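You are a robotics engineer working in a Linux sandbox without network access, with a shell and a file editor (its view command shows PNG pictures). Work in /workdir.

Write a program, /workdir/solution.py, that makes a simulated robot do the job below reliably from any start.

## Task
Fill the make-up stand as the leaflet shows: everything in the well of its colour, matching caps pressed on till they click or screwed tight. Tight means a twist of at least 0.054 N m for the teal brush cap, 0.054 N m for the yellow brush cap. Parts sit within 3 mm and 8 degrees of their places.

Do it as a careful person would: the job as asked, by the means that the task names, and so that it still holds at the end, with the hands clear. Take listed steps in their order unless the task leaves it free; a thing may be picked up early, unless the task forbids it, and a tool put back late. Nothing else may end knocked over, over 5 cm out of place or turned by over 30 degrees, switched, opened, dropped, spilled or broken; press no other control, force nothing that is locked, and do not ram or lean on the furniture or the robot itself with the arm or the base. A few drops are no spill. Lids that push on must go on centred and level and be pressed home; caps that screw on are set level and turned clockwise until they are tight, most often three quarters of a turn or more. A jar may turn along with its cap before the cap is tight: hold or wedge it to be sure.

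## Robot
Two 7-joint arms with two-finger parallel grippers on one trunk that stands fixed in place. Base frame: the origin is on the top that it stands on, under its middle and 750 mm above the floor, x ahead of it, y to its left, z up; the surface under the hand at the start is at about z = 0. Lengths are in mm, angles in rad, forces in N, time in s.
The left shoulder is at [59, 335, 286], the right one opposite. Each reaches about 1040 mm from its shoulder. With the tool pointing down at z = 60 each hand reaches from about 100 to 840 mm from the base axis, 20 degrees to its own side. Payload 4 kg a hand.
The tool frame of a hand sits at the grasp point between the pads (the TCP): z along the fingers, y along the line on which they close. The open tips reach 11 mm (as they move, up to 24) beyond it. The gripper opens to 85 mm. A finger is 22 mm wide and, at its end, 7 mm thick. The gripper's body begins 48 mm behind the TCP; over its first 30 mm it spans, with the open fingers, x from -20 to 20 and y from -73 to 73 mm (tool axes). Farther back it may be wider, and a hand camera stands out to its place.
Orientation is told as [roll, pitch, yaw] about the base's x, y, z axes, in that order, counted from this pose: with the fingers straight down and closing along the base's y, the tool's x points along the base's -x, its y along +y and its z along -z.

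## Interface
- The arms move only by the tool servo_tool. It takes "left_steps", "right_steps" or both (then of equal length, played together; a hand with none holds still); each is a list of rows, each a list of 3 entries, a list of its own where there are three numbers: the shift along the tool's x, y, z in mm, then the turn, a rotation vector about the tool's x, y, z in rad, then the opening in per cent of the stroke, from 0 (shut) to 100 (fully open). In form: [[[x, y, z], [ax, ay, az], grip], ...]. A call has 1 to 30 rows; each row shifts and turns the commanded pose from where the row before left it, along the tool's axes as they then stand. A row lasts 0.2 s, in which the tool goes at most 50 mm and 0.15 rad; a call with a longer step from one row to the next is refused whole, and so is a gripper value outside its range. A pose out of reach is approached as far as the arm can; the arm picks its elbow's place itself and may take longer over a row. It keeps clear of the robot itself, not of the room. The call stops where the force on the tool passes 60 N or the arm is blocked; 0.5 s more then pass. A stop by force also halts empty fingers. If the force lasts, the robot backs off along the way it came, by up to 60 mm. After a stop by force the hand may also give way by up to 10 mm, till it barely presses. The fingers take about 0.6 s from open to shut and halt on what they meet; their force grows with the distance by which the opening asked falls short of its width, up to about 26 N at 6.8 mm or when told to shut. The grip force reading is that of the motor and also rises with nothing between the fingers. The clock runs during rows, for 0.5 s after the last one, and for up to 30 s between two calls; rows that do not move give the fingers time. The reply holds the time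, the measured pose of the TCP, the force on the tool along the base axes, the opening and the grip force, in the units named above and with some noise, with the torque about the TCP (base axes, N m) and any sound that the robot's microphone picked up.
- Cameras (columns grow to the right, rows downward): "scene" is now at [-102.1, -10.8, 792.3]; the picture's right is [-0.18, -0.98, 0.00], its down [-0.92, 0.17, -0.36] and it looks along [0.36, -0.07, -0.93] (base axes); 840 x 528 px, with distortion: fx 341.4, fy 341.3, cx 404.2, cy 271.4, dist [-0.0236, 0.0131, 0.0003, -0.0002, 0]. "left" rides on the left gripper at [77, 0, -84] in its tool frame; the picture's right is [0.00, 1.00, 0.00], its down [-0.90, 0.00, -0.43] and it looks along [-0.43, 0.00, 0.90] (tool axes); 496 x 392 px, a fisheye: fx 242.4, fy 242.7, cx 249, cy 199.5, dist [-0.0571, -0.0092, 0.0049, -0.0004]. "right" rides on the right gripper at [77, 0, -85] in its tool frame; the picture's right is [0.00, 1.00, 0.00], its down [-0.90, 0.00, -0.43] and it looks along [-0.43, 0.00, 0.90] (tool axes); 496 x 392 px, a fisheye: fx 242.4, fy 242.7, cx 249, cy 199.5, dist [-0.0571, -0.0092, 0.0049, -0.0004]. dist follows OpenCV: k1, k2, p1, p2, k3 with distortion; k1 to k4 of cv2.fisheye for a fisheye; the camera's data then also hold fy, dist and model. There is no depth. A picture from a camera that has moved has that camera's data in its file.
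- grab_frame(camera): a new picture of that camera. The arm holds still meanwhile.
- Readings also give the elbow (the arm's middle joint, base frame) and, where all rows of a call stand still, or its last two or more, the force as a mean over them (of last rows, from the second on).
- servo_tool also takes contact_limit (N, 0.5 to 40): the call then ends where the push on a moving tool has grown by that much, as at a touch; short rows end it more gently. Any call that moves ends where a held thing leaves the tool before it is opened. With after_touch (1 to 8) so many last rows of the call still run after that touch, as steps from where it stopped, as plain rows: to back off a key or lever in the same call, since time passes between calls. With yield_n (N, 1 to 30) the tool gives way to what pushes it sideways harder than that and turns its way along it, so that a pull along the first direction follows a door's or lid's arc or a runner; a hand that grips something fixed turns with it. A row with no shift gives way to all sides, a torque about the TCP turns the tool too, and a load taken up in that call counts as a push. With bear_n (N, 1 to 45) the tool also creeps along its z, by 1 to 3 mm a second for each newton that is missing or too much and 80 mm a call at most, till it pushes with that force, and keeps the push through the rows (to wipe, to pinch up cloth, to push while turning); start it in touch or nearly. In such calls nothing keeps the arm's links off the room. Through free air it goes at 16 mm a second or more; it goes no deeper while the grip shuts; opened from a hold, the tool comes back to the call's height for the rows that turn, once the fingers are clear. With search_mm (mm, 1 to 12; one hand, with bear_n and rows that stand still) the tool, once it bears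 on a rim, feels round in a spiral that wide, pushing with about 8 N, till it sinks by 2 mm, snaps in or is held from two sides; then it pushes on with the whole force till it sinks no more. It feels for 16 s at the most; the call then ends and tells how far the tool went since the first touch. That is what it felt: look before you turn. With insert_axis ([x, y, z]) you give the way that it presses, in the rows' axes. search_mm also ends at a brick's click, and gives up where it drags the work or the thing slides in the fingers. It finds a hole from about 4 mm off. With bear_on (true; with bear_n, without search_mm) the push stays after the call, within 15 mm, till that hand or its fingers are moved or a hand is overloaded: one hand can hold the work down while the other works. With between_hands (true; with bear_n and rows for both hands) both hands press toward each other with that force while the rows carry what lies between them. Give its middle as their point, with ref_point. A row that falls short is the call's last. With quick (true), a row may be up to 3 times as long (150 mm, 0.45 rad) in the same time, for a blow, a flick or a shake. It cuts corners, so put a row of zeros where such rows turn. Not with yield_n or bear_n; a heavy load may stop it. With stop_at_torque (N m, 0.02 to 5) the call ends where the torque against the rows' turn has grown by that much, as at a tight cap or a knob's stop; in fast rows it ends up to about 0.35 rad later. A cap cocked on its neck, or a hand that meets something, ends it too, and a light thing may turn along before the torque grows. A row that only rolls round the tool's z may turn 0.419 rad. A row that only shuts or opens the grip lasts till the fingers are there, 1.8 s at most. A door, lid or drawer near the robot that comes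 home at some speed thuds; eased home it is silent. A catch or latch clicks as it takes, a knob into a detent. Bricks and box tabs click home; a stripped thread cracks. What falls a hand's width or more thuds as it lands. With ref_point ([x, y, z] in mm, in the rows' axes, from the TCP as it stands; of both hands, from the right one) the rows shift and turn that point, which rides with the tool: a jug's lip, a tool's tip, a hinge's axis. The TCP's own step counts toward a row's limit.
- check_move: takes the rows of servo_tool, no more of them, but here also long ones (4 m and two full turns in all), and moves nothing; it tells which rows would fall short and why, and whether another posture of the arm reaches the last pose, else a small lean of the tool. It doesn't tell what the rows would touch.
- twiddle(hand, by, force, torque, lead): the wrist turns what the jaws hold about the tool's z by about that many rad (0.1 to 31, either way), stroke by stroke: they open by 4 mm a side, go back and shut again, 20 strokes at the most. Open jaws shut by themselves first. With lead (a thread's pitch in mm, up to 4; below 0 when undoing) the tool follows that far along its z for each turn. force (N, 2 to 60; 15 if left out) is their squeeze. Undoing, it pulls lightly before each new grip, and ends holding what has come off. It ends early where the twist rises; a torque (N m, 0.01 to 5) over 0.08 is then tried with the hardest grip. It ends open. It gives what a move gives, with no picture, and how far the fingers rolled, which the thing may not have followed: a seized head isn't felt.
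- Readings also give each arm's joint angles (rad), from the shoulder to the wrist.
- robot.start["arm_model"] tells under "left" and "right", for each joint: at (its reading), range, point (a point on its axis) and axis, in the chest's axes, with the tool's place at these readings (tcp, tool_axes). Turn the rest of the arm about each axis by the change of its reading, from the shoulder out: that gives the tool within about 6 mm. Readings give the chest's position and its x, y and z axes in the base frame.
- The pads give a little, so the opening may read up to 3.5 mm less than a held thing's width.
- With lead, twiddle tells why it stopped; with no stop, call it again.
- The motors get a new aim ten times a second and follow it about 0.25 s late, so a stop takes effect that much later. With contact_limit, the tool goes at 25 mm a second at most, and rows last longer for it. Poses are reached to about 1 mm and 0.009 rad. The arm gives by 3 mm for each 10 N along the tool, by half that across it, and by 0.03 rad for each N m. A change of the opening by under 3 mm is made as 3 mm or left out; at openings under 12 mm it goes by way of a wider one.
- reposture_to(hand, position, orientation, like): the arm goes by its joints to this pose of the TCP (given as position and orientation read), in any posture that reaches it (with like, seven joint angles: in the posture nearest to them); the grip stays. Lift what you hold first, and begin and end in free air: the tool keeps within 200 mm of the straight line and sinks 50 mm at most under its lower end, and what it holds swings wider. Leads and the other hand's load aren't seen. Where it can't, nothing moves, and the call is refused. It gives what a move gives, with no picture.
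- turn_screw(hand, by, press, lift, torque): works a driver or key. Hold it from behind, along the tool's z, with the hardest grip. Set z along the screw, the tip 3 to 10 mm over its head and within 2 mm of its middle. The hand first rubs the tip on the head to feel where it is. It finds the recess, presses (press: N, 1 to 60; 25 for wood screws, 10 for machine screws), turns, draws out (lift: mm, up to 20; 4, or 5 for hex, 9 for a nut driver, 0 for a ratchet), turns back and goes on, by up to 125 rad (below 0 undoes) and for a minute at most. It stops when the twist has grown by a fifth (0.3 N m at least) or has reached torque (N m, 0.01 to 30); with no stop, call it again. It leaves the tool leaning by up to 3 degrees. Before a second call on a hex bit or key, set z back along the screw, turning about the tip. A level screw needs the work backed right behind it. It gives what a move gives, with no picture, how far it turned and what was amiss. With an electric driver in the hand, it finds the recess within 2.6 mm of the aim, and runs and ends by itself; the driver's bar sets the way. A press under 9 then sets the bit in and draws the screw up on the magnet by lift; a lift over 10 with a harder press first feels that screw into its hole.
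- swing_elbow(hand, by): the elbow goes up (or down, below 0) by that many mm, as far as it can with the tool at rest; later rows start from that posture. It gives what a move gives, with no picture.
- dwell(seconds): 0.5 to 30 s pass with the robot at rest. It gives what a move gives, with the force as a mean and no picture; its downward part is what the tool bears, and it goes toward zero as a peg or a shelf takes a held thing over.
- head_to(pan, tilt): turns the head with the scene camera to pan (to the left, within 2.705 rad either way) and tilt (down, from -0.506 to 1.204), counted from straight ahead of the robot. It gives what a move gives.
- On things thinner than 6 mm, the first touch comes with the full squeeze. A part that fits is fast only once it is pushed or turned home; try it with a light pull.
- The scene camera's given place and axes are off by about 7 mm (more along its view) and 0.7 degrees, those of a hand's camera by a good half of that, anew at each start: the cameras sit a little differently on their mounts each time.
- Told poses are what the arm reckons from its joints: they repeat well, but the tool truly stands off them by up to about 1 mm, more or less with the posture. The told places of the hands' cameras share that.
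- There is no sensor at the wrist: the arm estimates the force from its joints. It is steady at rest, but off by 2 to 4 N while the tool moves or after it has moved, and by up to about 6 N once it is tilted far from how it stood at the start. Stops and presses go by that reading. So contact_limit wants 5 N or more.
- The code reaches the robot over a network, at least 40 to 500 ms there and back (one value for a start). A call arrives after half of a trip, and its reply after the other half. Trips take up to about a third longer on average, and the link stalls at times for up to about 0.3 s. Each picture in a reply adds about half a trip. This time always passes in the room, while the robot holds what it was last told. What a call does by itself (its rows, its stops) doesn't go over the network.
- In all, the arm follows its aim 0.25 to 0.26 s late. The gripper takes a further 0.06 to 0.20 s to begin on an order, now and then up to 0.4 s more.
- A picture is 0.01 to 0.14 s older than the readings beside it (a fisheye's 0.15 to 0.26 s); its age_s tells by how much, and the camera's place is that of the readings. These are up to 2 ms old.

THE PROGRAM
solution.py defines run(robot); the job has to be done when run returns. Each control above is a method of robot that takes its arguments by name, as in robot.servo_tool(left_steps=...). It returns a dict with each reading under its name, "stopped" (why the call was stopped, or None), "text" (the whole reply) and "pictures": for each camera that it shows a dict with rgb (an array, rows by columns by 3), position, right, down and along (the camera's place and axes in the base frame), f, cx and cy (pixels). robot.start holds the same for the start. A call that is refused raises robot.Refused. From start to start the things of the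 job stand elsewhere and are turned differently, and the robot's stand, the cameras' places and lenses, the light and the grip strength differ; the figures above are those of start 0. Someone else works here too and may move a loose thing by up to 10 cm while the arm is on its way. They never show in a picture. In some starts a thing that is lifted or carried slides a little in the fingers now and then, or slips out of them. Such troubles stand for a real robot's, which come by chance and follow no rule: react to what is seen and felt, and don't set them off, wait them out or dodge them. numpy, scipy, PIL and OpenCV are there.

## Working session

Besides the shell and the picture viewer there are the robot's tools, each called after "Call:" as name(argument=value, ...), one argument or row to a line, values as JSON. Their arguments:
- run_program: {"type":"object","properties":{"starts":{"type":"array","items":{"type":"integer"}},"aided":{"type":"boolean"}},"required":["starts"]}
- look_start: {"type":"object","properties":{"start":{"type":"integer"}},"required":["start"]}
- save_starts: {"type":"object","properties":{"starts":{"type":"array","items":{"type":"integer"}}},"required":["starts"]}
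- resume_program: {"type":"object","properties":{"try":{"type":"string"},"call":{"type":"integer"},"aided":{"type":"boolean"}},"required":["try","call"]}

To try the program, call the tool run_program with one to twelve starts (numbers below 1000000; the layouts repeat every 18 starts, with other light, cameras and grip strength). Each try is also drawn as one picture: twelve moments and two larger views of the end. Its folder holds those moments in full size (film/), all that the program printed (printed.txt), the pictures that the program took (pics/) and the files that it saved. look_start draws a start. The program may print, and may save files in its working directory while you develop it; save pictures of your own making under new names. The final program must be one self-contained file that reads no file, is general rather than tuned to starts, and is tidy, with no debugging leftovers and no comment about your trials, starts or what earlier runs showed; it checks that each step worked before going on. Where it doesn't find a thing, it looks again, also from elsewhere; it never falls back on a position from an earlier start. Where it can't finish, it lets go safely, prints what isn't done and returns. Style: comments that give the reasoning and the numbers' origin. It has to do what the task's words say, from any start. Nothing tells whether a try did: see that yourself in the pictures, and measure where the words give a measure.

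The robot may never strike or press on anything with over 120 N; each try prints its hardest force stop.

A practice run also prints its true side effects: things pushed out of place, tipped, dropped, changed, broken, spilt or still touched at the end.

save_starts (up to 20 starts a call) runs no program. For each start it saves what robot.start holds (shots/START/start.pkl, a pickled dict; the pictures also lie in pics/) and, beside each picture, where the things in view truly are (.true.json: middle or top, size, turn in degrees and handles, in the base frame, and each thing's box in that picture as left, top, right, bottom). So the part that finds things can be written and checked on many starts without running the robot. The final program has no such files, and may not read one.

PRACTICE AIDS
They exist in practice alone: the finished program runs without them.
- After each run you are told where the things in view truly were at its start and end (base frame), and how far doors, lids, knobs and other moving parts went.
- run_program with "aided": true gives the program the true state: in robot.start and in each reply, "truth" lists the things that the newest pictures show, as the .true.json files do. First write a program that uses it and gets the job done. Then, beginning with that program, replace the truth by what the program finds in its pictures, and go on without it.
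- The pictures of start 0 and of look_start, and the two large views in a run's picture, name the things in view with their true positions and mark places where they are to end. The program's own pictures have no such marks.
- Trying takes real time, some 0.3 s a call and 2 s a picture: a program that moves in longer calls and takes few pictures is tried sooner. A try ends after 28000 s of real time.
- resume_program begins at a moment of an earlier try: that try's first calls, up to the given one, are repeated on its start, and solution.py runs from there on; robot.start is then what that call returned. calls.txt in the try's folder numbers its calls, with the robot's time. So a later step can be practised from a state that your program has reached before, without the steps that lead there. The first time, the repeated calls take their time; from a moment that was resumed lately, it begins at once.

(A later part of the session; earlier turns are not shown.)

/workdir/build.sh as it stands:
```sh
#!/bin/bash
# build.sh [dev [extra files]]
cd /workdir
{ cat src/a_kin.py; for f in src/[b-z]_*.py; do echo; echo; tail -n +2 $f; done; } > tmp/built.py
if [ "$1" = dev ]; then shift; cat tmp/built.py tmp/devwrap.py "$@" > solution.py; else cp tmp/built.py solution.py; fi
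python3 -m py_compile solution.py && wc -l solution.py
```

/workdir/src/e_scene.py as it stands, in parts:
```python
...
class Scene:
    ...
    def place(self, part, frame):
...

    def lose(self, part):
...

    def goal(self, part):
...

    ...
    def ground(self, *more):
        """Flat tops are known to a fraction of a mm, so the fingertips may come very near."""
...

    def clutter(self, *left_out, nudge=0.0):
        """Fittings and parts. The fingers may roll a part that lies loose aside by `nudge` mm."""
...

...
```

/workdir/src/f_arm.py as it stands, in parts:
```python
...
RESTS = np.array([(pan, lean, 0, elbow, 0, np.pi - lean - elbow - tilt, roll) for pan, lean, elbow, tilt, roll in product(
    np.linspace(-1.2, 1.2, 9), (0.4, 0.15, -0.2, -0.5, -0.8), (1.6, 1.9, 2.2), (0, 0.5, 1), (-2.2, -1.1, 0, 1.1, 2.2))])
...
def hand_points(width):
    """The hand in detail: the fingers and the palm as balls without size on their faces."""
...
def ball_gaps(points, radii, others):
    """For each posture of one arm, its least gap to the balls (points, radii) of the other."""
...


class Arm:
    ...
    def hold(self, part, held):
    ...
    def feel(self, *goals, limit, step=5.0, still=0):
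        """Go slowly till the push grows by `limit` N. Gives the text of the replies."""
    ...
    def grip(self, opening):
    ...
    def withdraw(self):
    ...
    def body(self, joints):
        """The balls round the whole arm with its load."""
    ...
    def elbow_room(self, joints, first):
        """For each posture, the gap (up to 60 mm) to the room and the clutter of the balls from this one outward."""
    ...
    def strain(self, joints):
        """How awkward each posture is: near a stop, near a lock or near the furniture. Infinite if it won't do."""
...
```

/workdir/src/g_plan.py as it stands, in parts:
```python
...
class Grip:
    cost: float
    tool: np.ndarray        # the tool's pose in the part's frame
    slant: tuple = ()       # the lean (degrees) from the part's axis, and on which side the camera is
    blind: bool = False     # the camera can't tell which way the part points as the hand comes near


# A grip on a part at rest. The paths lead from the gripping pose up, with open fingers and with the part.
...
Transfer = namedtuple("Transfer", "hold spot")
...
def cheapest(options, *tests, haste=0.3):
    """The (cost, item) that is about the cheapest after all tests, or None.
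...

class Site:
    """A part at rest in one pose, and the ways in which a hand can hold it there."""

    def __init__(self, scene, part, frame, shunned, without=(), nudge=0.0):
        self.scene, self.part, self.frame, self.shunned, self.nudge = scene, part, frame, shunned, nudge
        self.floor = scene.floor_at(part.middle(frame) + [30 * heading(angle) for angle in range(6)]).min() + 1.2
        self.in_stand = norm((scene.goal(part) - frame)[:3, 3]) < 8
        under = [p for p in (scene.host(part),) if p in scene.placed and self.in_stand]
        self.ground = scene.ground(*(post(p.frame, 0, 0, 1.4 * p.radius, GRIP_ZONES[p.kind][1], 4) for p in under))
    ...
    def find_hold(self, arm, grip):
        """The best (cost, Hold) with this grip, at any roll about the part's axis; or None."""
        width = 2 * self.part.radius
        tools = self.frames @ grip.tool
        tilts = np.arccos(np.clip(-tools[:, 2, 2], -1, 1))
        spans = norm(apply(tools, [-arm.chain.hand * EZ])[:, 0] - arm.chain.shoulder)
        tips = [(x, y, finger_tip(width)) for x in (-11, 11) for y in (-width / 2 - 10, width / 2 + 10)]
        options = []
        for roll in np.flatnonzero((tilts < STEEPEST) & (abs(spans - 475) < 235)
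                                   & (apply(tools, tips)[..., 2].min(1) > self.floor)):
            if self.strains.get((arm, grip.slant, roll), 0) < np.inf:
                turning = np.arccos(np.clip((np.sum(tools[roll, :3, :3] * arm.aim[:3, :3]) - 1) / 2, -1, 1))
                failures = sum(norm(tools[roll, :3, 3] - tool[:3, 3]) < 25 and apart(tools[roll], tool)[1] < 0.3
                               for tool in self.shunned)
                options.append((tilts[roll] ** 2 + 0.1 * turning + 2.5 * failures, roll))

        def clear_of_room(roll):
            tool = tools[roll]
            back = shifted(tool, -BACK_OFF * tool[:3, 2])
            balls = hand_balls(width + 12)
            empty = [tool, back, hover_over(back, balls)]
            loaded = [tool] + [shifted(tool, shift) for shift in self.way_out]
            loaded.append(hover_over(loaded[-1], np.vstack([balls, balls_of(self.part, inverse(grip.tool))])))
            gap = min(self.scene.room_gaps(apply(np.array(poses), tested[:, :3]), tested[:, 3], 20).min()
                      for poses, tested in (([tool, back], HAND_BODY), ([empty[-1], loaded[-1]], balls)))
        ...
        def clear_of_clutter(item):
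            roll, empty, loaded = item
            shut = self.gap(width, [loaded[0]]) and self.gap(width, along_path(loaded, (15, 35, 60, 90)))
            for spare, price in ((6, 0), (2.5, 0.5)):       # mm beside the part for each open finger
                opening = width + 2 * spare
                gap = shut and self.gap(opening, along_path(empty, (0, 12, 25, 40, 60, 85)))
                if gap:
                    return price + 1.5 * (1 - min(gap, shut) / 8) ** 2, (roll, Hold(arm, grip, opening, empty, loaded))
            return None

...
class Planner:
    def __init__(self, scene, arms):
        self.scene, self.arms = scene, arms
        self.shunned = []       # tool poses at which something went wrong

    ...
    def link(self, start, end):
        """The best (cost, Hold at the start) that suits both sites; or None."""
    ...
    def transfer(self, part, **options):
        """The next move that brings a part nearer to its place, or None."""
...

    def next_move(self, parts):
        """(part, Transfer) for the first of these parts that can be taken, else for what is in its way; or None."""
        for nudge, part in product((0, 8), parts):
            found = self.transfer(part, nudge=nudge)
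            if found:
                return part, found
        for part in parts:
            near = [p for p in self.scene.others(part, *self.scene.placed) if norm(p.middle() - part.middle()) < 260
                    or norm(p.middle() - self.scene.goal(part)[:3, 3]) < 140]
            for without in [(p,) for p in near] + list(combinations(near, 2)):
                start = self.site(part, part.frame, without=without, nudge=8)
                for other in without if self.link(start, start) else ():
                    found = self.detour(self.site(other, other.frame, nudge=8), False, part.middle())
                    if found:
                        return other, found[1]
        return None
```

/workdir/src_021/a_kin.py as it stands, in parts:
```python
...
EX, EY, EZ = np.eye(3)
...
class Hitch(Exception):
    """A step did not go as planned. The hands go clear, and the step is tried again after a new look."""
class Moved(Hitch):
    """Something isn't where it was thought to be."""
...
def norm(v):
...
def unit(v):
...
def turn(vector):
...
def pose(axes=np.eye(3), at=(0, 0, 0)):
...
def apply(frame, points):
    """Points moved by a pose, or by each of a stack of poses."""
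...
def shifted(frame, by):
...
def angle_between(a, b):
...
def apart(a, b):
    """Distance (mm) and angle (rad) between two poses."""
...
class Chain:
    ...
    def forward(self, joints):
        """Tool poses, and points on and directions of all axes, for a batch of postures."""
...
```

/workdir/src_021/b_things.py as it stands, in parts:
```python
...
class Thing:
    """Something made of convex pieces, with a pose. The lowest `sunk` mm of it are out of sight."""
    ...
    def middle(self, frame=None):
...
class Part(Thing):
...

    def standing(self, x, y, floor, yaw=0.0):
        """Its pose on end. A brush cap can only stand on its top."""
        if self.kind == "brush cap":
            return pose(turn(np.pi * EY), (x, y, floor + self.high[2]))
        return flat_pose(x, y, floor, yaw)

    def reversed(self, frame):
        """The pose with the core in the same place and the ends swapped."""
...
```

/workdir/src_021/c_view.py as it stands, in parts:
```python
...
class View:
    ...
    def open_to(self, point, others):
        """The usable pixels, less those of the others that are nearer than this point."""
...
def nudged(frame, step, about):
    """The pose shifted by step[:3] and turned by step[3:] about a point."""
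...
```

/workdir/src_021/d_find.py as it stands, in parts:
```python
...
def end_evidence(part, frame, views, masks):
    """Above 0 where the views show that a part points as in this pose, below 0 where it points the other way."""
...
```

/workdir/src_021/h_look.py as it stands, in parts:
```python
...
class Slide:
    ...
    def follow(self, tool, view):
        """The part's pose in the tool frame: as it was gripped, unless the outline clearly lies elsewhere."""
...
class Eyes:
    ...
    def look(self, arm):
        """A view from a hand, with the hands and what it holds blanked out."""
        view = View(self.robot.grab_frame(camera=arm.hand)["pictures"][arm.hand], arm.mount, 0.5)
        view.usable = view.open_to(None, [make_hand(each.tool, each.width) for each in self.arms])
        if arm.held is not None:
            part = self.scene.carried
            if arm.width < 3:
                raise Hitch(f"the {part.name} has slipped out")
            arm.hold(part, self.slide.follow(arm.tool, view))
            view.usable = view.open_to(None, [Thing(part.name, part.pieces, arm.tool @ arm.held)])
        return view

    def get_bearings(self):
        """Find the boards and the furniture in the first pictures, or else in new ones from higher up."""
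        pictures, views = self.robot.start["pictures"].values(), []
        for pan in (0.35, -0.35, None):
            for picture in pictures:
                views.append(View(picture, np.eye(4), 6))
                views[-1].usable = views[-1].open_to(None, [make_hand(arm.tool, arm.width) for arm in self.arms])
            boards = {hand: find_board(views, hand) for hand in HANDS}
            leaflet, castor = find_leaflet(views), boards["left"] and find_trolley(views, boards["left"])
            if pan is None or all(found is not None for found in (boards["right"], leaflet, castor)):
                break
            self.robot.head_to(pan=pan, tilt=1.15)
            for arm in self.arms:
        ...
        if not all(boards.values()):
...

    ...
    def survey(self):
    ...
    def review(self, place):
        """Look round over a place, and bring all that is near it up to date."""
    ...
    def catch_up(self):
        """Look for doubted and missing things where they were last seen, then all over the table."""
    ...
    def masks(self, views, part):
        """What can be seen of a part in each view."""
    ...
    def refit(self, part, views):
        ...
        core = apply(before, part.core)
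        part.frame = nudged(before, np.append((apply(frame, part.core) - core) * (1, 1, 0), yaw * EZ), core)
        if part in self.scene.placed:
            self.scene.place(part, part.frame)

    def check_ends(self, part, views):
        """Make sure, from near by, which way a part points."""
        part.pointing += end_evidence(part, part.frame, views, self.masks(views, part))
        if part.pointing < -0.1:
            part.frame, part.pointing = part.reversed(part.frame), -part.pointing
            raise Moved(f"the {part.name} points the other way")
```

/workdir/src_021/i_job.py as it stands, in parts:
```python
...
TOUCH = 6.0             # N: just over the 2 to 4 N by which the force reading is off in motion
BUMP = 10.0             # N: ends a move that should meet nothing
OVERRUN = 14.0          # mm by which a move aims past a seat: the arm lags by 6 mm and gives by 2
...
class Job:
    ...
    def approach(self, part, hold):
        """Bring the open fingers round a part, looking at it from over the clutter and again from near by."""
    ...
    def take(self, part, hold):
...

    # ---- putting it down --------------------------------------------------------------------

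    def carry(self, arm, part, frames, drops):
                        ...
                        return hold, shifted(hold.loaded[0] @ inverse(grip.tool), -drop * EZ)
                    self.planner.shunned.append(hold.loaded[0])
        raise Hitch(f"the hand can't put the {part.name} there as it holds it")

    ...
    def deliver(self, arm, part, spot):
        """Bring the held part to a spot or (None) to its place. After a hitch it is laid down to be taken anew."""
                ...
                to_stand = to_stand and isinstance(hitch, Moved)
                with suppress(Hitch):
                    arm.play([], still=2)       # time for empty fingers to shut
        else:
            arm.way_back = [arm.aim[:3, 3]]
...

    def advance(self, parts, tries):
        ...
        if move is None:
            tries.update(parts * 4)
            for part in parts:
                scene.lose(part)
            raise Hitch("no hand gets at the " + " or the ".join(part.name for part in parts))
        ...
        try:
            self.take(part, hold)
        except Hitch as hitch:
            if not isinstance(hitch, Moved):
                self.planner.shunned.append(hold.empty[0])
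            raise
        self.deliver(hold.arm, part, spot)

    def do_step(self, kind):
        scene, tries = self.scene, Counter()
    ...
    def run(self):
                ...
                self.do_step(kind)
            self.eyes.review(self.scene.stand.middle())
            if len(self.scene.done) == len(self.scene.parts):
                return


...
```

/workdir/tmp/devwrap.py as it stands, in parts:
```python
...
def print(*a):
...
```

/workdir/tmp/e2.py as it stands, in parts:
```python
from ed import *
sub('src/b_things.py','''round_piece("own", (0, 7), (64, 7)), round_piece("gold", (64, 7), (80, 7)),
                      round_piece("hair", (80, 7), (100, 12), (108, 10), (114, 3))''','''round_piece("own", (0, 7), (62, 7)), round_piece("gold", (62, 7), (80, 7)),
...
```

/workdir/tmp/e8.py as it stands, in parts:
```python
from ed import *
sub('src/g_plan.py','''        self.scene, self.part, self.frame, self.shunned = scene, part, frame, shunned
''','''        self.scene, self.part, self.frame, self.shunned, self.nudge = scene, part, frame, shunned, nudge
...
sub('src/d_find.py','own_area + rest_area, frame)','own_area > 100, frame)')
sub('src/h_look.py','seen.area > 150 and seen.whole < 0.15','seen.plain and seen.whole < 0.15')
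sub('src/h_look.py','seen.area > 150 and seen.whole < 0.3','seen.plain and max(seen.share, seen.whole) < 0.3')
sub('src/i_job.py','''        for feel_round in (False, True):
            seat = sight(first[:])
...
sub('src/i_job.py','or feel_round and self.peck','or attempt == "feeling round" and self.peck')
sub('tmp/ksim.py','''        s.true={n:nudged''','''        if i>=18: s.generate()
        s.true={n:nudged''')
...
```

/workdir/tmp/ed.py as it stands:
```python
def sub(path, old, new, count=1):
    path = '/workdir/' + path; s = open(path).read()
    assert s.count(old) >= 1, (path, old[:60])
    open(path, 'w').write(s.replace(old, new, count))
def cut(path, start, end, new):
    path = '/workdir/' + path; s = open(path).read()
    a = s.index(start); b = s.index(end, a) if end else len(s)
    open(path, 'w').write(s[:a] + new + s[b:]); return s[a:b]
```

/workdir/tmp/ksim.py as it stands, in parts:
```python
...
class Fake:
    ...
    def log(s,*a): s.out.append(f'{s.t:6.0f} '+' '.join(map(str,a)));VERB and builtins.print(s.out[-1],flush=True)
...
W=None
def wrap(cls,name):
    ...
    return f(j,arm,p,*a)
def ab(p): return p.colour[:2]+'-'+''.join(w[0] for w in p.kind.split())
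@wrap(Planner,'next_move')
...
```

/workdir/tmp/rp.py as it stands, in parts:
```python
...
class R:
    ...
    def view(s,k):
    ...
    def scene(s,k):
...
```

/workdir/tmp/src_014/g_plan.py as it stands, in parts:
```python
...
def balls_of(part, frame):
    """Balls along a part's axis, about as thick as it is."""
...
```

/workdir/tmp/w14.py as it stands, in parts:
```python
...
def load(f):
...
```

View /workdir/tmp/o.png

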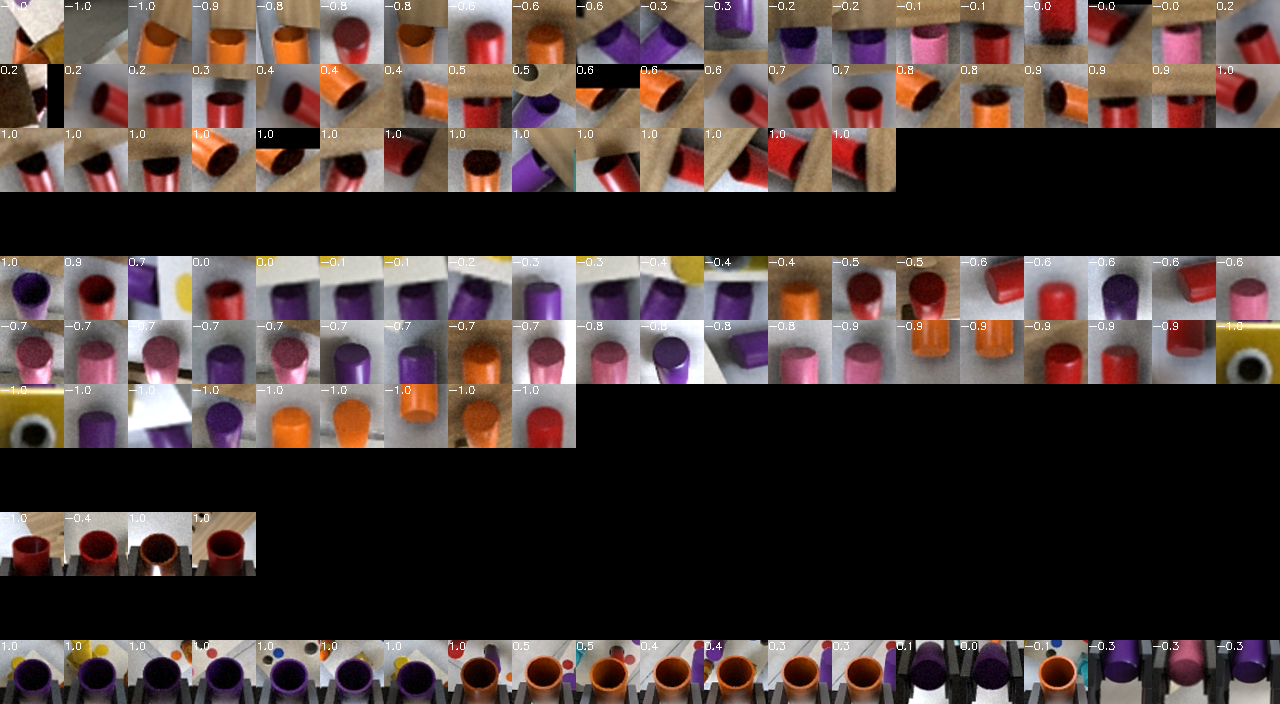

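```bash
cd /workdir/tmp && python3 - <<'E'
from ed import *
sub('src/b_things.py','''    def standing(self, x, y, floor, yaw=0.0):''','''    def points_back(self, evidence):
        """Weigh in more evidence on its ends; tell whether they are to be taken the other way round from now on."""
        total = self.pointing + evidence
        self.pointing = -total if total < -0.1 else total
        return total < -0.1

    def standing(self, x, y, floor, yaw=0.0):''')
cut('src/h_look.py','''        part.pointing += end_evidence(part, part.frame''','''            raise Moved(f"the {part.name} points''','''        if part.points_back(end_evidence(part, part.frame, views, self.masks(views, part))):
            part.frame = part.reversed(part.frame)
''')
cut('src/h_look.py','''        if arm.held is not None:
            part = self.scene.carried''','''    def get_bearings''','''        if arm.held is not None:
            part = self.scene.carried
            self.check_held(arm, part, view)
            view.usable = view.open_to(None, [Thing(part.name, part.pieces, arm.tool @ arm.held)])
        return view

    def check_held(self, arm, part, view):
        if arm.width < 3:
            raise Hitch(f"the {part.name} has slipped out")
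        arm.hold(part, self.slide.follow(arm.tool, view))
        # Light may fall into the mouth of a lying cap, but hardly to the bottom of one that is held upside down.
        frame = arm.tool @ arm.held
        if (part.kind == "lipstick cap" and frame[2, 2] > 0.9
                and part.points_back(4 * end_evidence(part, frame, [view], [view.usable]))):
            arm.hold(part, part.reversed(arm.held))
            self.slide.gripped = part.reversed(self.slide.gripped)
            raise Hitch(f"the {part.name} is upside down")

''')
cut('src/h_look.py','''        part.frame = nudged(before, np.append((apply(frame''','''    def check_ends''','''        frame = nudged(before, np.append((apply(frame, part.core) - core) * (1, 1, 0), yaw * EZ), core)
        if part not in self.scene.placed:
            part.frame = frame
        elif norm((frame - self.scene.goal(part))[:2, 3]) < 2:      # a well has no more play than that
            self.scene.place(part, frame)

''')
sub('src/g_plan.py','''as the hand comes near
''','''as the hand comes near
    shut: bool = False      # it is no grip at all, but the shut fingertips just over the part
''')
sub('src/g_plan.py','''class Site:''','''def touches_of(part):
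    """All Grips with the shut fingertips 3 mm over a lying part, and their lowest edge across its axis."""
    for lean, quarter, aside in product((45, 70, 90, 110, 135), range(4), (-5, 0, 5)):
        axes = turn(np.radians(lean - 180) * EY) @ turn(quarter * np.pi / 2 * EZ)
        points = hand_points(0)[:, :3] @ axes.T
        edge = points[points[:, 0] < points[:, 0].min() + 0.1].mean(0)
        tool = pose(axes, part.core + (part.radius + 3, aside, 0) - edge)
        yield Grip(0.2 * abs(aside) - quarter % 2, tool, (lean, quarter), shut=True)    # the longer edge is better


class Site:''')
sub('src/g_plan.py','''        width = 2 * self.part.radius
        tools''','''        width = 0 if grip.shut else 2 * self.part.radius
        tools''')
sub('src/g_plan.py','''opening = width + 2 * spare''','''opening = width and width + 2 * spare''')
cut('src/g_plan.py','''    def next_move''','''        for part in parts:
            near''','''    def roll_out(self, part):
        """A Hold by which the fingertips draw a lying part toward a place where it can be gripped; or None."""
        site, balls = self.site(part, part.frame, nudge=8), balls_of(part, part.frame)
        site.frames = site.frames[[np.argmax(site.frames[:, 2, 0])]]
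        for length, angle in product((12, 25, 50, 100), (90, -90, 0, 180)) if abs(part.frame[2, 2]) < 0.7 else ():
            way = turn(np.radians(angle) * EZ) @ unit(part.frame[:3, 2] * (1, 1, 0))
            passed = balls[:, :3] + np.linspace(0, length, 9)[:, None, None] * way
            gaps = np.array([solids.gaps(passed, balls[:, 3], -2).min(1)
                             for solids in (site.ground, site.clutter, self.scene.room)])
            there = self.site(part, shifted(part.frame, length * way), nudge=8)
            if (gaps > gaps[:, :1] - 2).all() and self.link(there, there):
                # What rolls goes half as far as the fingers, and must not run off their edge.
                site.way_out = [(16 if angle % 180 and not part.square else length) * way]
                options = [(grip.cost, (arm, grip)) for grip in touches_of(part) for arm in self.arms]
                if found := cheapest(options, lambda item: site.find_hold(*item)):
                    return found[1]
        return None

    def next_move(self, parts):
        """(part, Transfer) for the first of these parts that can be moved, or for what is in its way; else None."""
        for nudge, part in product((0, 8), parts):
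            found = self.transfer(part, nudge=nudge)
            if found:
                return part, found
''')
sub('src/g_plan.py','''                        return other, found[1]
        return None''','''                        return other, found[1]
            if hold := self.roll_out(part):
                return part, Transfer(hold, None)
        return None''')
sub('src/i_job.py','''    # ---- putting it down''','''    def roll_out(self, part, hold):
        """Rest the shut fingertips on a part that lies too tight to be gripped, and draw it along."""
        arm = hold.arm
        self.approach(part, hold)
        self.scene.lose(part)
        stroke, rise = np.diff([tool[:3, 3] for tool in hold.loaded], axis=0)
        arm.feel(shifted(arm.aim, -OVERRUN * EZ), limit=TOUCH, step=2)
        arm.feel(shifted(arm.aim, stroke), limit=BUMP, step=3, still=2)
        arm.way_back = [arm.aim[:3, 3] + rise]

    # ---- putting it down''')
sub('src/i_job.py','''            self.take(part, hold)
        except''','''            (self.roll_out if hold.grip.shut else self.take)(part, hold)
        except''')
sub('src/i_job.py','''        self.deliver(hold.arm, part, spot)

    def do_step''','''        if not hold.grip.shut:
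            self.deliver(hold.arm, part, spot)

    def do_step''')
sub('src/i_job.py','''            self.eyes.review(self.scene.stand.middle())
''','''            with suppress(Hitch):
                self.eyes.review(self.scene.stand.middle())
''')
sub('tmp/ksim.py','''def ab(p):''','''@wrap(Job,'roll_out')
def _(f,j,p,hold):
    d=(hold.loaded[1]-hold.loaded[0])[:3,3];W.log('PRINT ROLL',p.name,p.middle(),d,hold.grip.slant);f(j,p,hold);W.target=None
    W.true[p.name]=shifted(W.true[p.name],d/(2 if abs(norm(d)-16)<.1 else 1))
def ab(p):''')
E
timeout 570 python3 ksim.py jit=1 seed=2 46 61 71 56 32 22| cut -c1-150
```

```text
== 46 ok t=959 cpu=41 route=3 calls=228 pics=105 plan=31 moves=18 swings=17
   811 PRINT ROLL orange lipstick cap [ 446.8 -292.    10. ] [ -0.7 -16.    0. ] (110, 1)
== 61 ok t=1017 cpu=63 route=3 swings=32 calls=226 pics=105 plan=52 moves=18
   332 PRINT ROLL teal brush cap [ 368.2 -211.5   18.3] [  9.5 -12.9   0. ] (110, 3)
== 71 ok t=1042 cpu=86 route=3 calls=256 swings=16 pics=114 plan=74 moves=21
   412 PRINT ROLL yellow brush cap [ 295.9 -240.7   10.3] [49. 10.  0.] (110, 1)
== 56 FAIL ['te-np', 'te-bc'] t=614 cpu=311 route=5 calls=161 pics=82 plan=277 moves=36 hitch=24 swings=8
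    56 PRINT nail polish: the left arm can't make way
== 32 ok t=1094 cpu=81 route=4 calls=234 pics=105 plan=66 moves=19 swings=50
== 22 ok t=905 cpu=27 route=2 calls=225 pics=102 plan=18 moves=18 swings=9
```

```bash
cd /workdir/tmp && python3 - <<'E'
from ed import *
cut('src/g_plan.py','''            if self.strains.get((arm, grip.slant, roll), 0) < np.inf:''','''                options.append((tilts''','''            failures = sum(norm(tools[roll, :3, 3] - tool[:3, 3]) < 25 and apart(tools[roll], tool)[1] < 0.3
                           for tool in self.shunned)
            if failures < 3 and self.strains.get((arm, grip.slant, roll), 0) < np.inf:
                turning = np.arccos(np.clip((np.sum(tools[roll, :3, :3] * arm.aim[:3, :3]) - 1) / 2, -1, 1))
''')
sub('src/i_job.py','''                self.planner.shunned.append(hold.empty[0])''','''                self.planner.shunned += [hold.empty[0]] * (3 if isinstance(hitch, NoWay) else 1)''')
sub('src/i_job.py','''                    self.planner.shunned.append(hold.loaded[0])
        raise Hitch(f"the hand can't''','''                    self.planner.shunned += [hold.loaded[0]] * 3
        raise Hitch(f"the hand can't''')
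sub('src/i_job.py','''            tries.update(parts * 4)
''','''            tries.update(parts * 4)
            self.planner.shunned.clear()
''')
sub('src/g_plan.py','''# tool poses at which something went wrong''','''# tool poses at which something went wrong; three entries rule a pose out''')
E
timeout 570 python3 ksim.py -v jit=1 seed=2 cpu=120 56 | cut -c1-150 | head -20
```

```text
    56 PLAN 8.9s teal nail polish [170.8 349.7  14. ] [-1.  -0.3  0. ] right (90, 1) 1.4 -> [391.5 114.5  14. ] [-0.9 -0.5  0. ]
    56 PRINT nail polish: the left arm can't make way
    56 PLAN 0.8s yellow nail polish [338.8 209.5  33. ] [0. 0. 1.] left (0, 0) 0.3
    75    swing left [291.8 -71.2 194. ] [ 1.1  0.5  0.   1.6 -0.   1.   2.2]
    89 STUCK [('teal nail polish', array([170.8, 349.7,  14. ]), array([-1. , -0.3,  0. ]))]
    89 CAPPED
== 56 FAIL ['te-np', 'te-bc', 'ye-bc', 'pi-l', 're-l', 'pu-l', 'or-l', 'pi-lc', 're-lc', 'pu-lc', 'or-lc', 'bl-bb'] t=89 cpu=18 route=0 calls=26 pics=
```

```bash
cd /workdir/tmp && timeout 100 python3 w13.py jit=1 seed=2 56; python3 - <<'E'
from w14 import *
a,(P,R)=load('inst/mw_56_1.pkl')
C,S=a.body(RESTS);st=a.strain(RESTS);room=a.elbow_room(RESTS,13);ok=np.flatnonzero(np.isfinite(st))
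for sl in (slice(None),slice(-8,None)):
    g=ball_gaps(C[ok],S,(P[sl],R))
    for k in np.argsort(-g)[:6]: print(RESTS[ok[k]],g[k].round(),room[ok[k]].round(),st[ok[k]].round(1),a.chain.forward(RESTS[ok[k]])[0][0,:3,3])
    print()
E
```

```text
== 56 F 56 cpu=11 route=0 calls=16 pics=14 plan=9 moves=1 mw=1
[-0.3 -0.5  0.   1.9  0.   0.7 -1.1] 28.0 -60.0 0.0 [412.5 437.7 541.2]
[-0.3 -0.5  0.   1.9  0.   0.7  0. ] 28.0 -72.0 0.0 [412.6 437.7 541.3]
[-0.3 -0.5  0.   1.9  0.   0.7  1.1] 28.0 -75.0 0.0 [412.6 437.6 541.3]
[-0.3 -0.5  0.   1.9  0.   0.7 -2.2] 28.0 -79.0 0.0 [412.5 437.7 541.2]
[-0.6 -0.5  0.   1.9  0.   0.7 -2.2] 27.0 -82.0 0.1 [365.  537.  541.2]
[-0.6 -0.5  0.   1.9  0.   0.7  0. ] 27.0 -84.0 0.1 [365.  537.  541.3]

[ 0.6 -0.8  0.   1.9  0.   1.   0. ] 28.0 60.0 0.1 [256.4 194.1 554.3]
[-0.3 -0.5  0.   1.9  0.   0.7 -1.1] 28.0 -60.0 0.0 [412.5 437.7 541.2]
[-0.3 -0.5  0.   1.9  0.   0.7  0. ] 28.0 -72.0 0.0 [412.6 437.7 541.3]
[-0.3 -0.5  0.   1.9  0.   0.7  2.2] 28.0 -63.0 0.0 [412.6 437.6 541.2]
[-0.3 -0.5  0.   1.9  0.   0.7  1.1] 28.0 -75.0 0.0 [412.6 437.6 541.3]
[-0.3 -0.5  0.   1.9  0.   0.7 -2.2] 28.0 -79.0 0.0 [412.5 437.7 541.2]
```

```bash
cd /workdir/tmp; python3 - <<'E'
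import pickle,numpy as np
for i in range(18):
    F=pickle.load(open(f'found{i}.pkl','rb'))
    print(i,[(n.split()[0][:2]+'-'+''.join(w[0] for w in n.split()[1:]),*np.rint(f[:2,3]).astype(int).tolist()) for n,f in F['parts'].items() if abs(f[2,2])<.7 and 'brush cap' not in n])
E
```

```text
0 [('ye-np', 183, 263), ('pi-lc', 194, -179), ('pu-lc', 397, -161), ('or-l', 191, 186)]
1 [('pi-lc', 413, -377), ('re-lc', 198, -338)]
2 [('re-lc', 418, -311), ('pi-l', 403, 341), ('re-l', 430, 270)]
3 [('te-np', 180, 225), ('pi-lc', 421, -361), ('re-lc', 299, -421)]
4 [('te-np', 365, 354), ('pi-lc', 418, -348), ('pu-lc', 420, -274), ('re-l', 286, 352), ('or-l', 195, 287)]
5 [('ye-np', 294, 406), ('re-lc', 147, -152), ('pu-l', 213, 403)]
6 [('ye-np', 280, 361), ('re-lc', 305, -158)]
7 [('pu-lc', 326, -159), ('re-l', 200, 324)]
8 []
9 [('or-lc', 194, -198)]
10 [('re-l', 192, 242), ('re-lc', 420, -301)]
11 [('pu-lc', 418, -315), ('or-lc', 409, -158), ('pi-l', 257, 348), ('or-l', 426, 321)]
12 [('te-np', 315, 357), ('pu-lc', 314, -160), ('pu-l', 195, 321)]
13 [('re-lc', 339, -360), ('pu-l', 432, 279)]
14 [('re-lc', 272, -361)]
15 [('te-np', 231, 313), ('ye-np', 389, 209), ('pi-l', 139, 131)]
16 [('pi-l', 193, 252), ('pu-l', 189, 281)]
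17 [('re-lc', 187, -272), ('pi-l', 381, 247), ('pu-l', 333, 247)]
```

```bash
cd /workdir && cat > tmp/x_roll.py <<'E'


def _exp(j):
    j.eyes.survey()
    P = {p.name: p for p in j.scene.parts}
    for name, angles, length in (('yellow nail polish', (90, -90), 25), ('yellow nail polish', (0, 180), 12), ('orange lipstick', (90, -90), 16), ('orange lipstick', (0, 180), 20),
                                 ('pink lipstick cap', (90, -90), 16), ('pink lipstick cap', (0, 180), 25), ('teal brush cap', (90, -90), 16), ('yellow brush cap', (0, 180), 20)):
        part = P[name]
        try:
            site = j.planner.site(part, part.frame, nudge=8); site.frames = site.frames[[np.argmax(site.frames[:, 2, 0])]]; balls = balls_of(part, part.frame)
            ways = [turn(np.radians(a) * EZ) @ unit(part.frame[:3, 2] * (1, 1, 0)) for a in angles]
            way = max(ways, key=lambda w: min(site.clutter.gaps(balls[:, :3] + length * w, balls[:, 3], 30).min(), 20 * site.ground.gaps(balls[:, :3] + length * w, balls[:, 3], 30).min() + 60))
            site.way_out = [length * way]
            hold = cheapest([(g.cost, (a, g)) for g in touches_of(part) for a in j.arms], lambda it: site.find_hold(*it))[1]
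            before = part.frame
            j.roll_out(part, hold); hold.arm.withdraw(); j.eyes.catch_up()
            log('EXP', name, hold.grip.slant, length * way, 'went', part.middle() - part.middle(before), np.degrees(angle_between(before[:3, 2], part.frame[:3, 2])).round())
        except Exception as e:
            log('EXP fail', name, repr(e))
            for a in j.arms: a.withdraw()
            j.eyes.catch_up()
Job.run = _exp
E
./build.sh dev tmp/x_roll.py; cd tmp; (nohup python3 ksim.py jit=1 seed=3 drop=0.15 move=0.1 > k4.txt 2>&1 &)
```

```text
2472 solution.py
```

Call:
run_program(
  starts=[0],
  aided=true,
)

```text
start 0: the program ran to its end; ended at 396 s after 170 calls; force stops 0; side effects: none; picture: runs/022_start0/film.png
truly, at the start (base frame, mm): make-up stand middle [266.0, -2.0, 15.0], turned 12.0 degrees; pink lipstick middle [288.0, 329.0, 44.0], turned -28.0 degrees; red lipstick middle [357.0, 170.0, 44.0], turned 48.0 degrees; purple lipstick middle [360.0, 325.0, 44.0], turned 175.0 degrees; orange lipstick middle [156.0, 186.0, 9.0], turned 90.0 degrees; teal nail polish middle [368.0, 270.0, 33.0], turned -64.0 degrees; yellow nail polish middle [159.0, 267.0, 14.0], turned 78.0 degrees; blue blusher brush middle [385.0, 210.0, 65.0], turned 90.0 degrees; pink lipstick cap middle [172.0, -178.0, 10.0], turned -92.0 degrees; red lipstick cap middle [302.0, -230.0, 30.0], turned -82.0 degrees; purple lipstick cap middle [398.0, -137.0, 10.0], turned 179.0 degrees; orange lipstick cap middle [301.0, -358.0, 30.0], turned -163.0 degrees; teal brush cap middle [316.0, -165.0, 18.0], turned -37.0 degrees; yellow brush cap middle [339.0, -304.0, 18.0], turned -100.0 degrees; make-up stand leaflet middle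 [538.0, -24.0, 133.0], turned -92.0 degrees; cream trolley middle [488.0, 525.0, 382.0], turned -90.0 degrees
truly, at the end (base frame, mm): make-up stand middle [266.0, -2.0, 15.0], turned 12.0 degrees; pink lipstick middle [288.0, 329.0, 44.0], turned -28.0 degrees; red lipstick middle [357.0, 170.0, 44.0], turned 48.0 degrees; purple lipstick middle [360.0, 325.0, 44.0], turned 175.0 degrees; orange lipstick middle [156.0, 186.0, 9.0], turned 90.0 degrees; teal nail polish middle [368.0, 270.0, 33.0], turned -64.0 degrees; yellow nail polish middle [156.0, 265.0, 14.0], turned 78.0 degrees; blue blusher brush middle [385.0, 210.0, 65.0], turned 90.0 degrees; pink lipstick cap middle [111.0, -109.0, 10.0], turned -140.0 degrees; red lipstick cap middle [302.0, -230.0, 30.0], turned -82.0 degrees; purple lipstick cap middle [398.0, -137.0, 10.0], turned 179.0 degrees; orange lipstick cap middle [301.0, -358.0, 30.0], turned -163.0 degrees; teal brush cap middle [315.0, -165.0, 18.0], turned -37.0 degrees; yellow brush cap middle [339.0, -304.0, 18.0], turned -101.0 degrees; make-up stand fittings board middle [310.0, -260.0, 17.0], turned -90.0 degrees; make-up stand parts board middle [310.0, 240.0, 16.0], turned -90.0 degrees
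truly, parts that move: trolley castor turns from 0 (shut) to 360 (open) degrees: 0 at the start, 0 to 0 on the way, 0 at the end; trolley wheel turns from 0 (shut) to 360 (open) degrees: 0 at the start, 0 to 0 on the way, 0 at the end; top white drawer unit drawer slides from 0 (shut) to 475 (open) mm: 0 at the start, 0 to 0 on the way, 0 at the end
done 0 hitches 0
```

```bash
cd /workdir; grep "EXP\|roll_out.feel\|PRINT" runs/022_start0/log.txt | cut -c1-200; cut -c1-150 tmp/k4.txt
```

```text
  104.1 #41 r _exp.roll_out.feel 7 [168.2 264.2  52. ] F [-0.9  1.9 -0.2] w 0.0 stopped in row 4 (right hand): TOUCH
  107.0 #42 r _exp.roll_out.feel 11 [163.6 239.2  52.6] F [-0.4  3.1 -1. ] w 0.0
  129.1 EXP yellow nail polish (90, 1) [ -4.4 -24.6   0. ] went [ 0.4 -3.   0.3] 8.0
  146.4 #59 l _exp.roll_out.feel 7 [176.3 260.7  48.2] F [-1.1 -1.1  2.4] w 0.0 stopped in row 5 (left hand): TOUCH
  148.5 #60 l _exp.roll_out.feel 7 [164.9 262.8  48.3] F [-1.  -2.2  0.4] w 0.0
  168.0 EXP yellow nail polish (135, 1) [-11.8   2.2   0. ] went [-3.1  0.7 -0. ] 0.0
  186.1 #77 r _exp.roll_out.feel 7 [161.8 185.6  42.4] F [-2.7  0.2 -2.1] w 0.0 stopped in row 5 (right hand): TOUCH
  188.5 #78 r _exp.roll_out.feel 8 [161.6 201.2  42.5] F [-1.9  0.  -2.1] w 0.0
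  207.7 EXP orange lipstick (90, 1) [-0.2 16.   0. ] went [-0.6 -0.4  0.1] 0.0
  221.7 #93 r _exp.roll_out.feel 7 [161.6 185.8  42.4] F [ 0.9  0.2 -1.6] w 0.0 stopped in row 5 (right hand): TOUCH
  224.2 #94 r _exp.roll_out.feel 9 [141.5 185.   42.5] F [-0.6  1.5 -0.7] w 0.0
  241.0 EXP orange lipstick (90, 3) [-20.   -0.2   0. ] went [0.4 0.1 0.1] 0.0
  263.1 EXP fail pink lipstick cap Moved('the pink lipstick cap may have been moved')
  297.2 #126 l _exp.roll_out.feel 7 [ 112.1 -107.6   43.7] F [-2.4 -1.2  1.7] w 0.0 stopped in row 4 (left hand): TOUCH
  300.2 #127 l _exp.roll_out.feel 11 [ 128.6 -127.5   44.9] F [-1.6  0.2  3. ] w 0.0
  318.7 EXP pink lipstick cap (90, 1) [ 16.  -19.2   0. ] went [-1.1 -2.4 -0.1] 180.0
  343.6 #144 r _exp.roll_out.feel 7 [ 309.8 -174.    50.8] F [-0.9  0.3 -0.7] w 0.0 stopped in row 5 (right hand): TOUCH
  345.9 #145 r _exp.roll_out.feel 8 [ 297.7 -164.2   50.9] F [-0.1  1.4 -1.3] w 0.0
  362.6 EXP teal brush cap (110, 1) [-12.7   9.7   0. ] went [-0.3  1.1  0. ] 1.0
  376.4 #160 r _exp.roll_out.feel 7 [ 351.8 -306.9   50.8] F [-1.6  2.8 -0.5] w 0.0 stopped in row 5 (right hand): TOUCH
  378.9 #161 r _exp.roll_out.feel 9 [ 370.9 -309.9   50.8] F [-2.2  1.9 -0.2] w 0.0
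  396.0 EXP yellow brush cap (70, 1) [19.7 -3.2  0. ] went [0.  0.7 0. ] 0.0
  396.0 PRINT Not done: teal nail polish, yellow nail polish, teal brush cap, yellow brush cap, pink lipstick, red lipstick, purple lipstick, orange lipstick, pink lipstick cap, red lipstick cap, purp
== 0 ok t=991 cpu=34 route=3 calls=242 pics=112 plan=23 moves=21 swings=19 hitch=4
   479 PRINT lipstick: the left arm has no free way to [189. 185. 174.]
== 1 ok t=810 cpu=23 route=2 calls=206 pics=102 plan=15 moves=17 swings=7 hitch=2
== 2 FAIL ['pi-l', 'pi-lc', 're-lc', 'pu-lc', 'or-lc', 'bl-bb'] t=655 cpu=31 route=2 calls=142 pics=66 plan=24 moves=12 swings=16 hitch=1
   483 MOVED pink lipstick [398.1 386.5   9.5] [-1.   0.2  0. ]
   655 STUCK [('pink lipstick', array([398.1, 386.5,   9.5]), array([-1. ,  0.2,  0. ]))]
   655 CAPPED
== 3 ok t=1156 cpu=59 route=4 calls=276 pics=130 swings=31 plan=46 moves=24 hitch=7
== 4 ok t=1224 cpu=64 route=4 calls=278 pics=135 plan=49 moves=25 swings=44 hitch=9
== 5 ok t=1000 cpu=43 route=3 calls=240 swings=20 pics=111 plan=31 moves=20 hitch=2
== 6 ok t=965 cpu=28 route=3 calls=225 pics=102 plan=18 moves=18 swings=12
== 7 ok t=1464 cpu=235 route=5 swings=37 calls=357 pics=170 plan=217 moves=33 hitch=17
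== 8 ok t=1097 cpu=39 route=4 calls=273 pics=137 swings=19 plan=28 moves=24 hitch=10
   438 PRINT ROLL yellow brush cap [362.4   5.5  10.3] [  6.4 -14.6   0. ] (90, 1)
== 9 ok t=1040 cpu=24 route=3 calls=256 pics=125 plan=14 moves=22 swings=22 hitch=8
== 10 ok t=940 cpu=30 route=3 calls=229 pics=112 plan=21 moves=20 swings=11 hitch=4
== 11 ok t=1549 cpu=184 route=6 calls=385 pics=176 plan=164 moves=33 hitch=20 swings=38
   121 PRINT ROLL yellow nail polish [349.7 365.   14. ] [23.  -9.9  0. ] (45, 1)
   982 PRINT purple lipstick: the hand can't put the purple lipstick there as it holds it
  1212 PRINT purple lipstick cap: the hand can't put the purple lipstick cap there as it holds it
== 12 ok t=1491 cpu=50 route=6 calls=333 pics=161 plan=35 moves=30 hitch=17 swings=55
== 13 ok t=928 cpu=19 route=3 calls=224 pics=107 plan=11 moves=19 swings=13 hitch=2
== 14 FAIL ['ye-np', 'te-bc', 'ye-bc', 'pi-l', 're-l', 'pu-l', 'or-l', 'pi-lc', 're-lc', 'pu-lc', 'or-lc', 'bl-bb'] t=116 cpu=9 route=0 calls=36 pics=
    99 DROP yellow nail polish [318.4 391.8  14. ] [-1.  -0.1  0. ]
   116 STUCK [('yellow nail polish', array([318.4, 391.8,  14. ]), array([-1. , -0.1,  0. ]))]
   116 CAPPED
== 15 ok t=1369 cpu=137 route=5 calls=324 pics=153 swings=39 plan=122 moves=30 hitch=12
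== 16 ok t=1102 cpu=115 route=4 swings=21 calls=276 pics=132 plan=104 moves=24 hitch=10
   643 PRINT pink lipstick: the hand can't put the pink lipstick there as it holds it
== 17 ok t=1241 cpu=62 route=5 calls=282 swings=37 pics=137 plan=49 moves=26 hitch=9
```

```bash
cd /workdir/tmp && python3 - <<'E'
from ed import *
sub('src/i_job.py','''        arm.feel(shifted(arm.aim, stroke), limit=BUMP, step=3, still=2)''','''        bearing = shifted(arm.aim, -2 * EZ)     # about 5 N
        arm.feel(bearing, shifted(bearing, stroke), limit=15, step=3, still=2)''')
sub('src/g_plan.py','''range(4), (-5, 0, 5)):''','''(1, 3), (-3, 0, 3)):''')
sub('src/g_plan.py','''Grip(0.2 * abs(aside) - quarter % 2, tool, (lean, quarter), shut=True)    # the longer edge is better''','''Grip(0.2 * abs(aside), tool, (lean, quarter), shut=True)''')
sub('src/g_plan.py','''and their lowest edge across its axis''','''and their 22 mm wide edge across its axis''')
sub('src/g_plan.py','''(16 if angle''','''(14 if angle''')
sub('tmp/ksim.py','norm(d)-16','norm(d)-14')
sub('tmp/x_roll.py',', 16)',', 14)',9)
E
python3 draw.py 2_3 14_3; cd ..; ./build.sh dev tmp/x_roll.py; cd tmp; (nohup python3 ksim.py jit=1 seed=4 drop=0.15 move=0.1 > k5.txt 2>&1 &)
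```

```text
2473 solution.py
```

Call:
run_program(
  starts=[0],
  aided=true,
)

```text
start 0: the program ran to its end; ended at 435 s after 176 calls; force stops 0; side effects: none; picture: runs/023_start0/film.png
truly, at the start (base frame, mm): make-up stand middle [266.0, -2.0, 15.0], turned 12.0 degrees; pink lipstick middle [288.0, 329.0, 44.0], turned -28.0 degrees; red lipstick middle [357.0, 170.0, 44.0], turned 48.0 degrees; purple lipstick middle [360.0, 325.0, 44.0], turned 175.0 degrees; orange lipstick middle [156.0, 186.0, 9.0], turned 90.0 degrees; teal nail polish middle [368.0, 270.0, 33.0], turned -64.0 degrees; yellow nail polish middle [159.0, 267.0, 14.0], turned 78.0 degrees; blue blusher brush middle [385.0, 210.0, 65.0], turned 90.0 degrees; pink lipstick cap middle [172.0, -178.0, 10.0], turned -92.0 degrees; red lipstick cap middle [302.0, -230.0, 30.0], turned -82.0 degrees; purple lipstick cap middle [398.0, -137.0, 10.0], turned 179.0 degrees; orange lipstick cap middle [301.0, -358.0, 30.0], turned -163.0 degrees; teal brush cap middle [316.0, -165.0, 18.0], turned -37.0 degrees; yellow brush cap middle [339.0, -304.0, 18.0], turned -100.0 degrees; make-up stand leaflet middle [538.0, -24.0, 133.0], turned -92.0 degrees; cream trolley middle [488.0, 525.0, 382.0], turned -90.0 degrees
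truly, at the end (base frame, mm): make-up stand middle [266.0, -2.0, 15.0], turned 12.0 degrees; pink lipstick middle [288.0, 329.0, 44.0], turned -28.0 degrees; red lipstick middle [357.0, 170.0, 44.0], turned 48.0 degrees; purple lipstick middle [360.0, 325.0, 44.0], turned 175.0 degrees; orange lipstick middle [150.0, 180.0, 9.0], turned 90.0 degrees; teal nail polish middle [368.0, 270.0, 33.0], turned -64.0 degrees; yellow nail polish middle [146.0, 246.0, 14.0], turned 78.0 degrees; blue blusher brush middle [385.0, 210.0, 65.0], turned 90.0 degrees; pink lipstick cap middle [169.0, -178.0, 10.0], turned -92.0 degrees; red lipstick cap middle [304.0, -230.0, 30.0], turned -82.0 degrees; purple lipstick cap middle [398.0, -137.0, 10.0], turned 179.0 degrees; orange lipstick cap middle [303.0, -358.0, 30.0], turned -163.0 degrees; teal brush cap middle [311.0, -161.0, 18.0], turned -36.0 degrees; yellow brush cap middle [341.0, -303.0, 18.0], turned -101.0 degrees; make-up stand fittings board middle [312.0, -260.0, 17.0], turned -90.0 degrees; make-up stand parts board middle [310.0, 240.0, 16.0], turned -90.0 degrees
truly, parts that move: trolley castor turns from 0 (shut) to 360 (open) degrees: 0 at the start, 0 to 0 on the way, 0 at the end; trolley wheel turns from 0 (shut) to 360 (open) degrees: 0 at the start, 0 to 0 on the way, 0 at the end; top white drawer unit drawer slides from 0 (shut) to 475 (open) mm: 0 at the start, 0 to 0 on the way, 0 at the end
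done 0 hitches 0
```

```bash
cd /workdir && grep "EXP\|roll_out.feel\|PRINT" runs/023_start0/log.txt | grep -v TOUCH | cut -c1-140; grep -A6 FAIL tmp/k5.txt | grep "FAIL\|STUCK\|Error" | cut -c1-150
```

```text
  104.0 #39 r _exp.roll_out.feel 12 [159.6 241.3  51.6] F [-1.4  3.9  2.7] w 0.0
  125.7 EXP yellow nail polish (110, 1) [ -4.9 -24.5   0. ] went [ -5.4 -24.4   0.2] 0.0
  146.7 #57 r _exp.roll_out.feel 7 [149.4 243.   51.9] F [-0.1  0.9  2.9] w 0.0
  170.7 EXP yellow nail polish (110, 1) [-11.7   2.5   0. ] went [-8.2  2.9 -0.1] 0.0
  191.8 #76 r _exp.roll_out.feel 8 [162.7 172.1  43. ] F [-0.7  0.2  0.6] w 0.0
  211.2 EXP orange lipstick (90, 1) [  0.2 -14.    0. ] went [-0.5 -5.4  0.2] 0.0
  228.1 #92 r _exp.roll_out.feel 10 [141.3 180.3  40.8] F [-1.9 -1.5  0.7] w 0.0
  244.8 EXP orange lipstick (90, 3) [-20.   -0.2   0. ] went [-5.3 -0.2 -0.1] 0.0
  281.9 #112 l _exp.roll_out.feel 8 [ 171.  -192.8   44.2] F [-1.9  0.4  5.7] w 0.0
  305.0 EXP pink lipstick cap (90, 1) [ -0.5 -14.    0. ] went [-0.7 -2.4 -0. ] 0.0
  336.3 #132 l _exp.roll_out.feel 12 [ 146.8 -179.7   46.9] F [-0.6  0.1 10. ] w 0.0
  359.3 EXP pink lipstick cap (90, 3) [-25.    0.9   0. ] went [-2.9  1.9 -0. ] 0.0
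  376.0 #150 r _exp.roll_out.feel 8 [ 297.1 -165.5   50.7] F [-1.1  2.4  3.8] w 0.0
  393.2 EXP teal brush cap (110, 3) [-11.2   8.4   0. ] went [-5.6  4.3 -0.1] 1.0
  417.4 #167 r _exp.roll_out.feel 10 [ 371.6 -309.1   49.9] F [-3.3  0.8  0.9] w 0.0
  434.4 EXP yellow brush cap (70, 1) [19.8 -3.1  0. ] went [ 2.   1.5 -0.1] 2.0
  434.4 PRINT Not done: teal nail polish, yellow nail polish, teal brush cap, yellow brush cap, pink lipstick, red lipstick, purple lipstick
== 6 FAIL ['pi-l', 'pi-lc', 're-lc', 'pu-lc', 'or-lc', 'bl-bb'] t=997 cpu=60 route=4 calls=232 pics=104 plan=50 moves=20 swings=23 hitch=10
   997 STUCK [('pink lipstick', array([472.5, 367.9,   9.5]), array([1. , 0.1, 0. ]))]
== 15 FAIL ['te-np', 'te-bc', 'ye-bc', 'pi-l', 're-l', 'pu-l', 'or-l', 'pi-lc', 're-lc', 'pu-lc', 'or-lc', 'bl-bb'] t=376 cpu=36 route=2 calls=100 pic
   376 STUCK [('teal nail polish', array([268.7, 321.3,  14. ]), array([-0.9,  0.4,  0. ]))]
```

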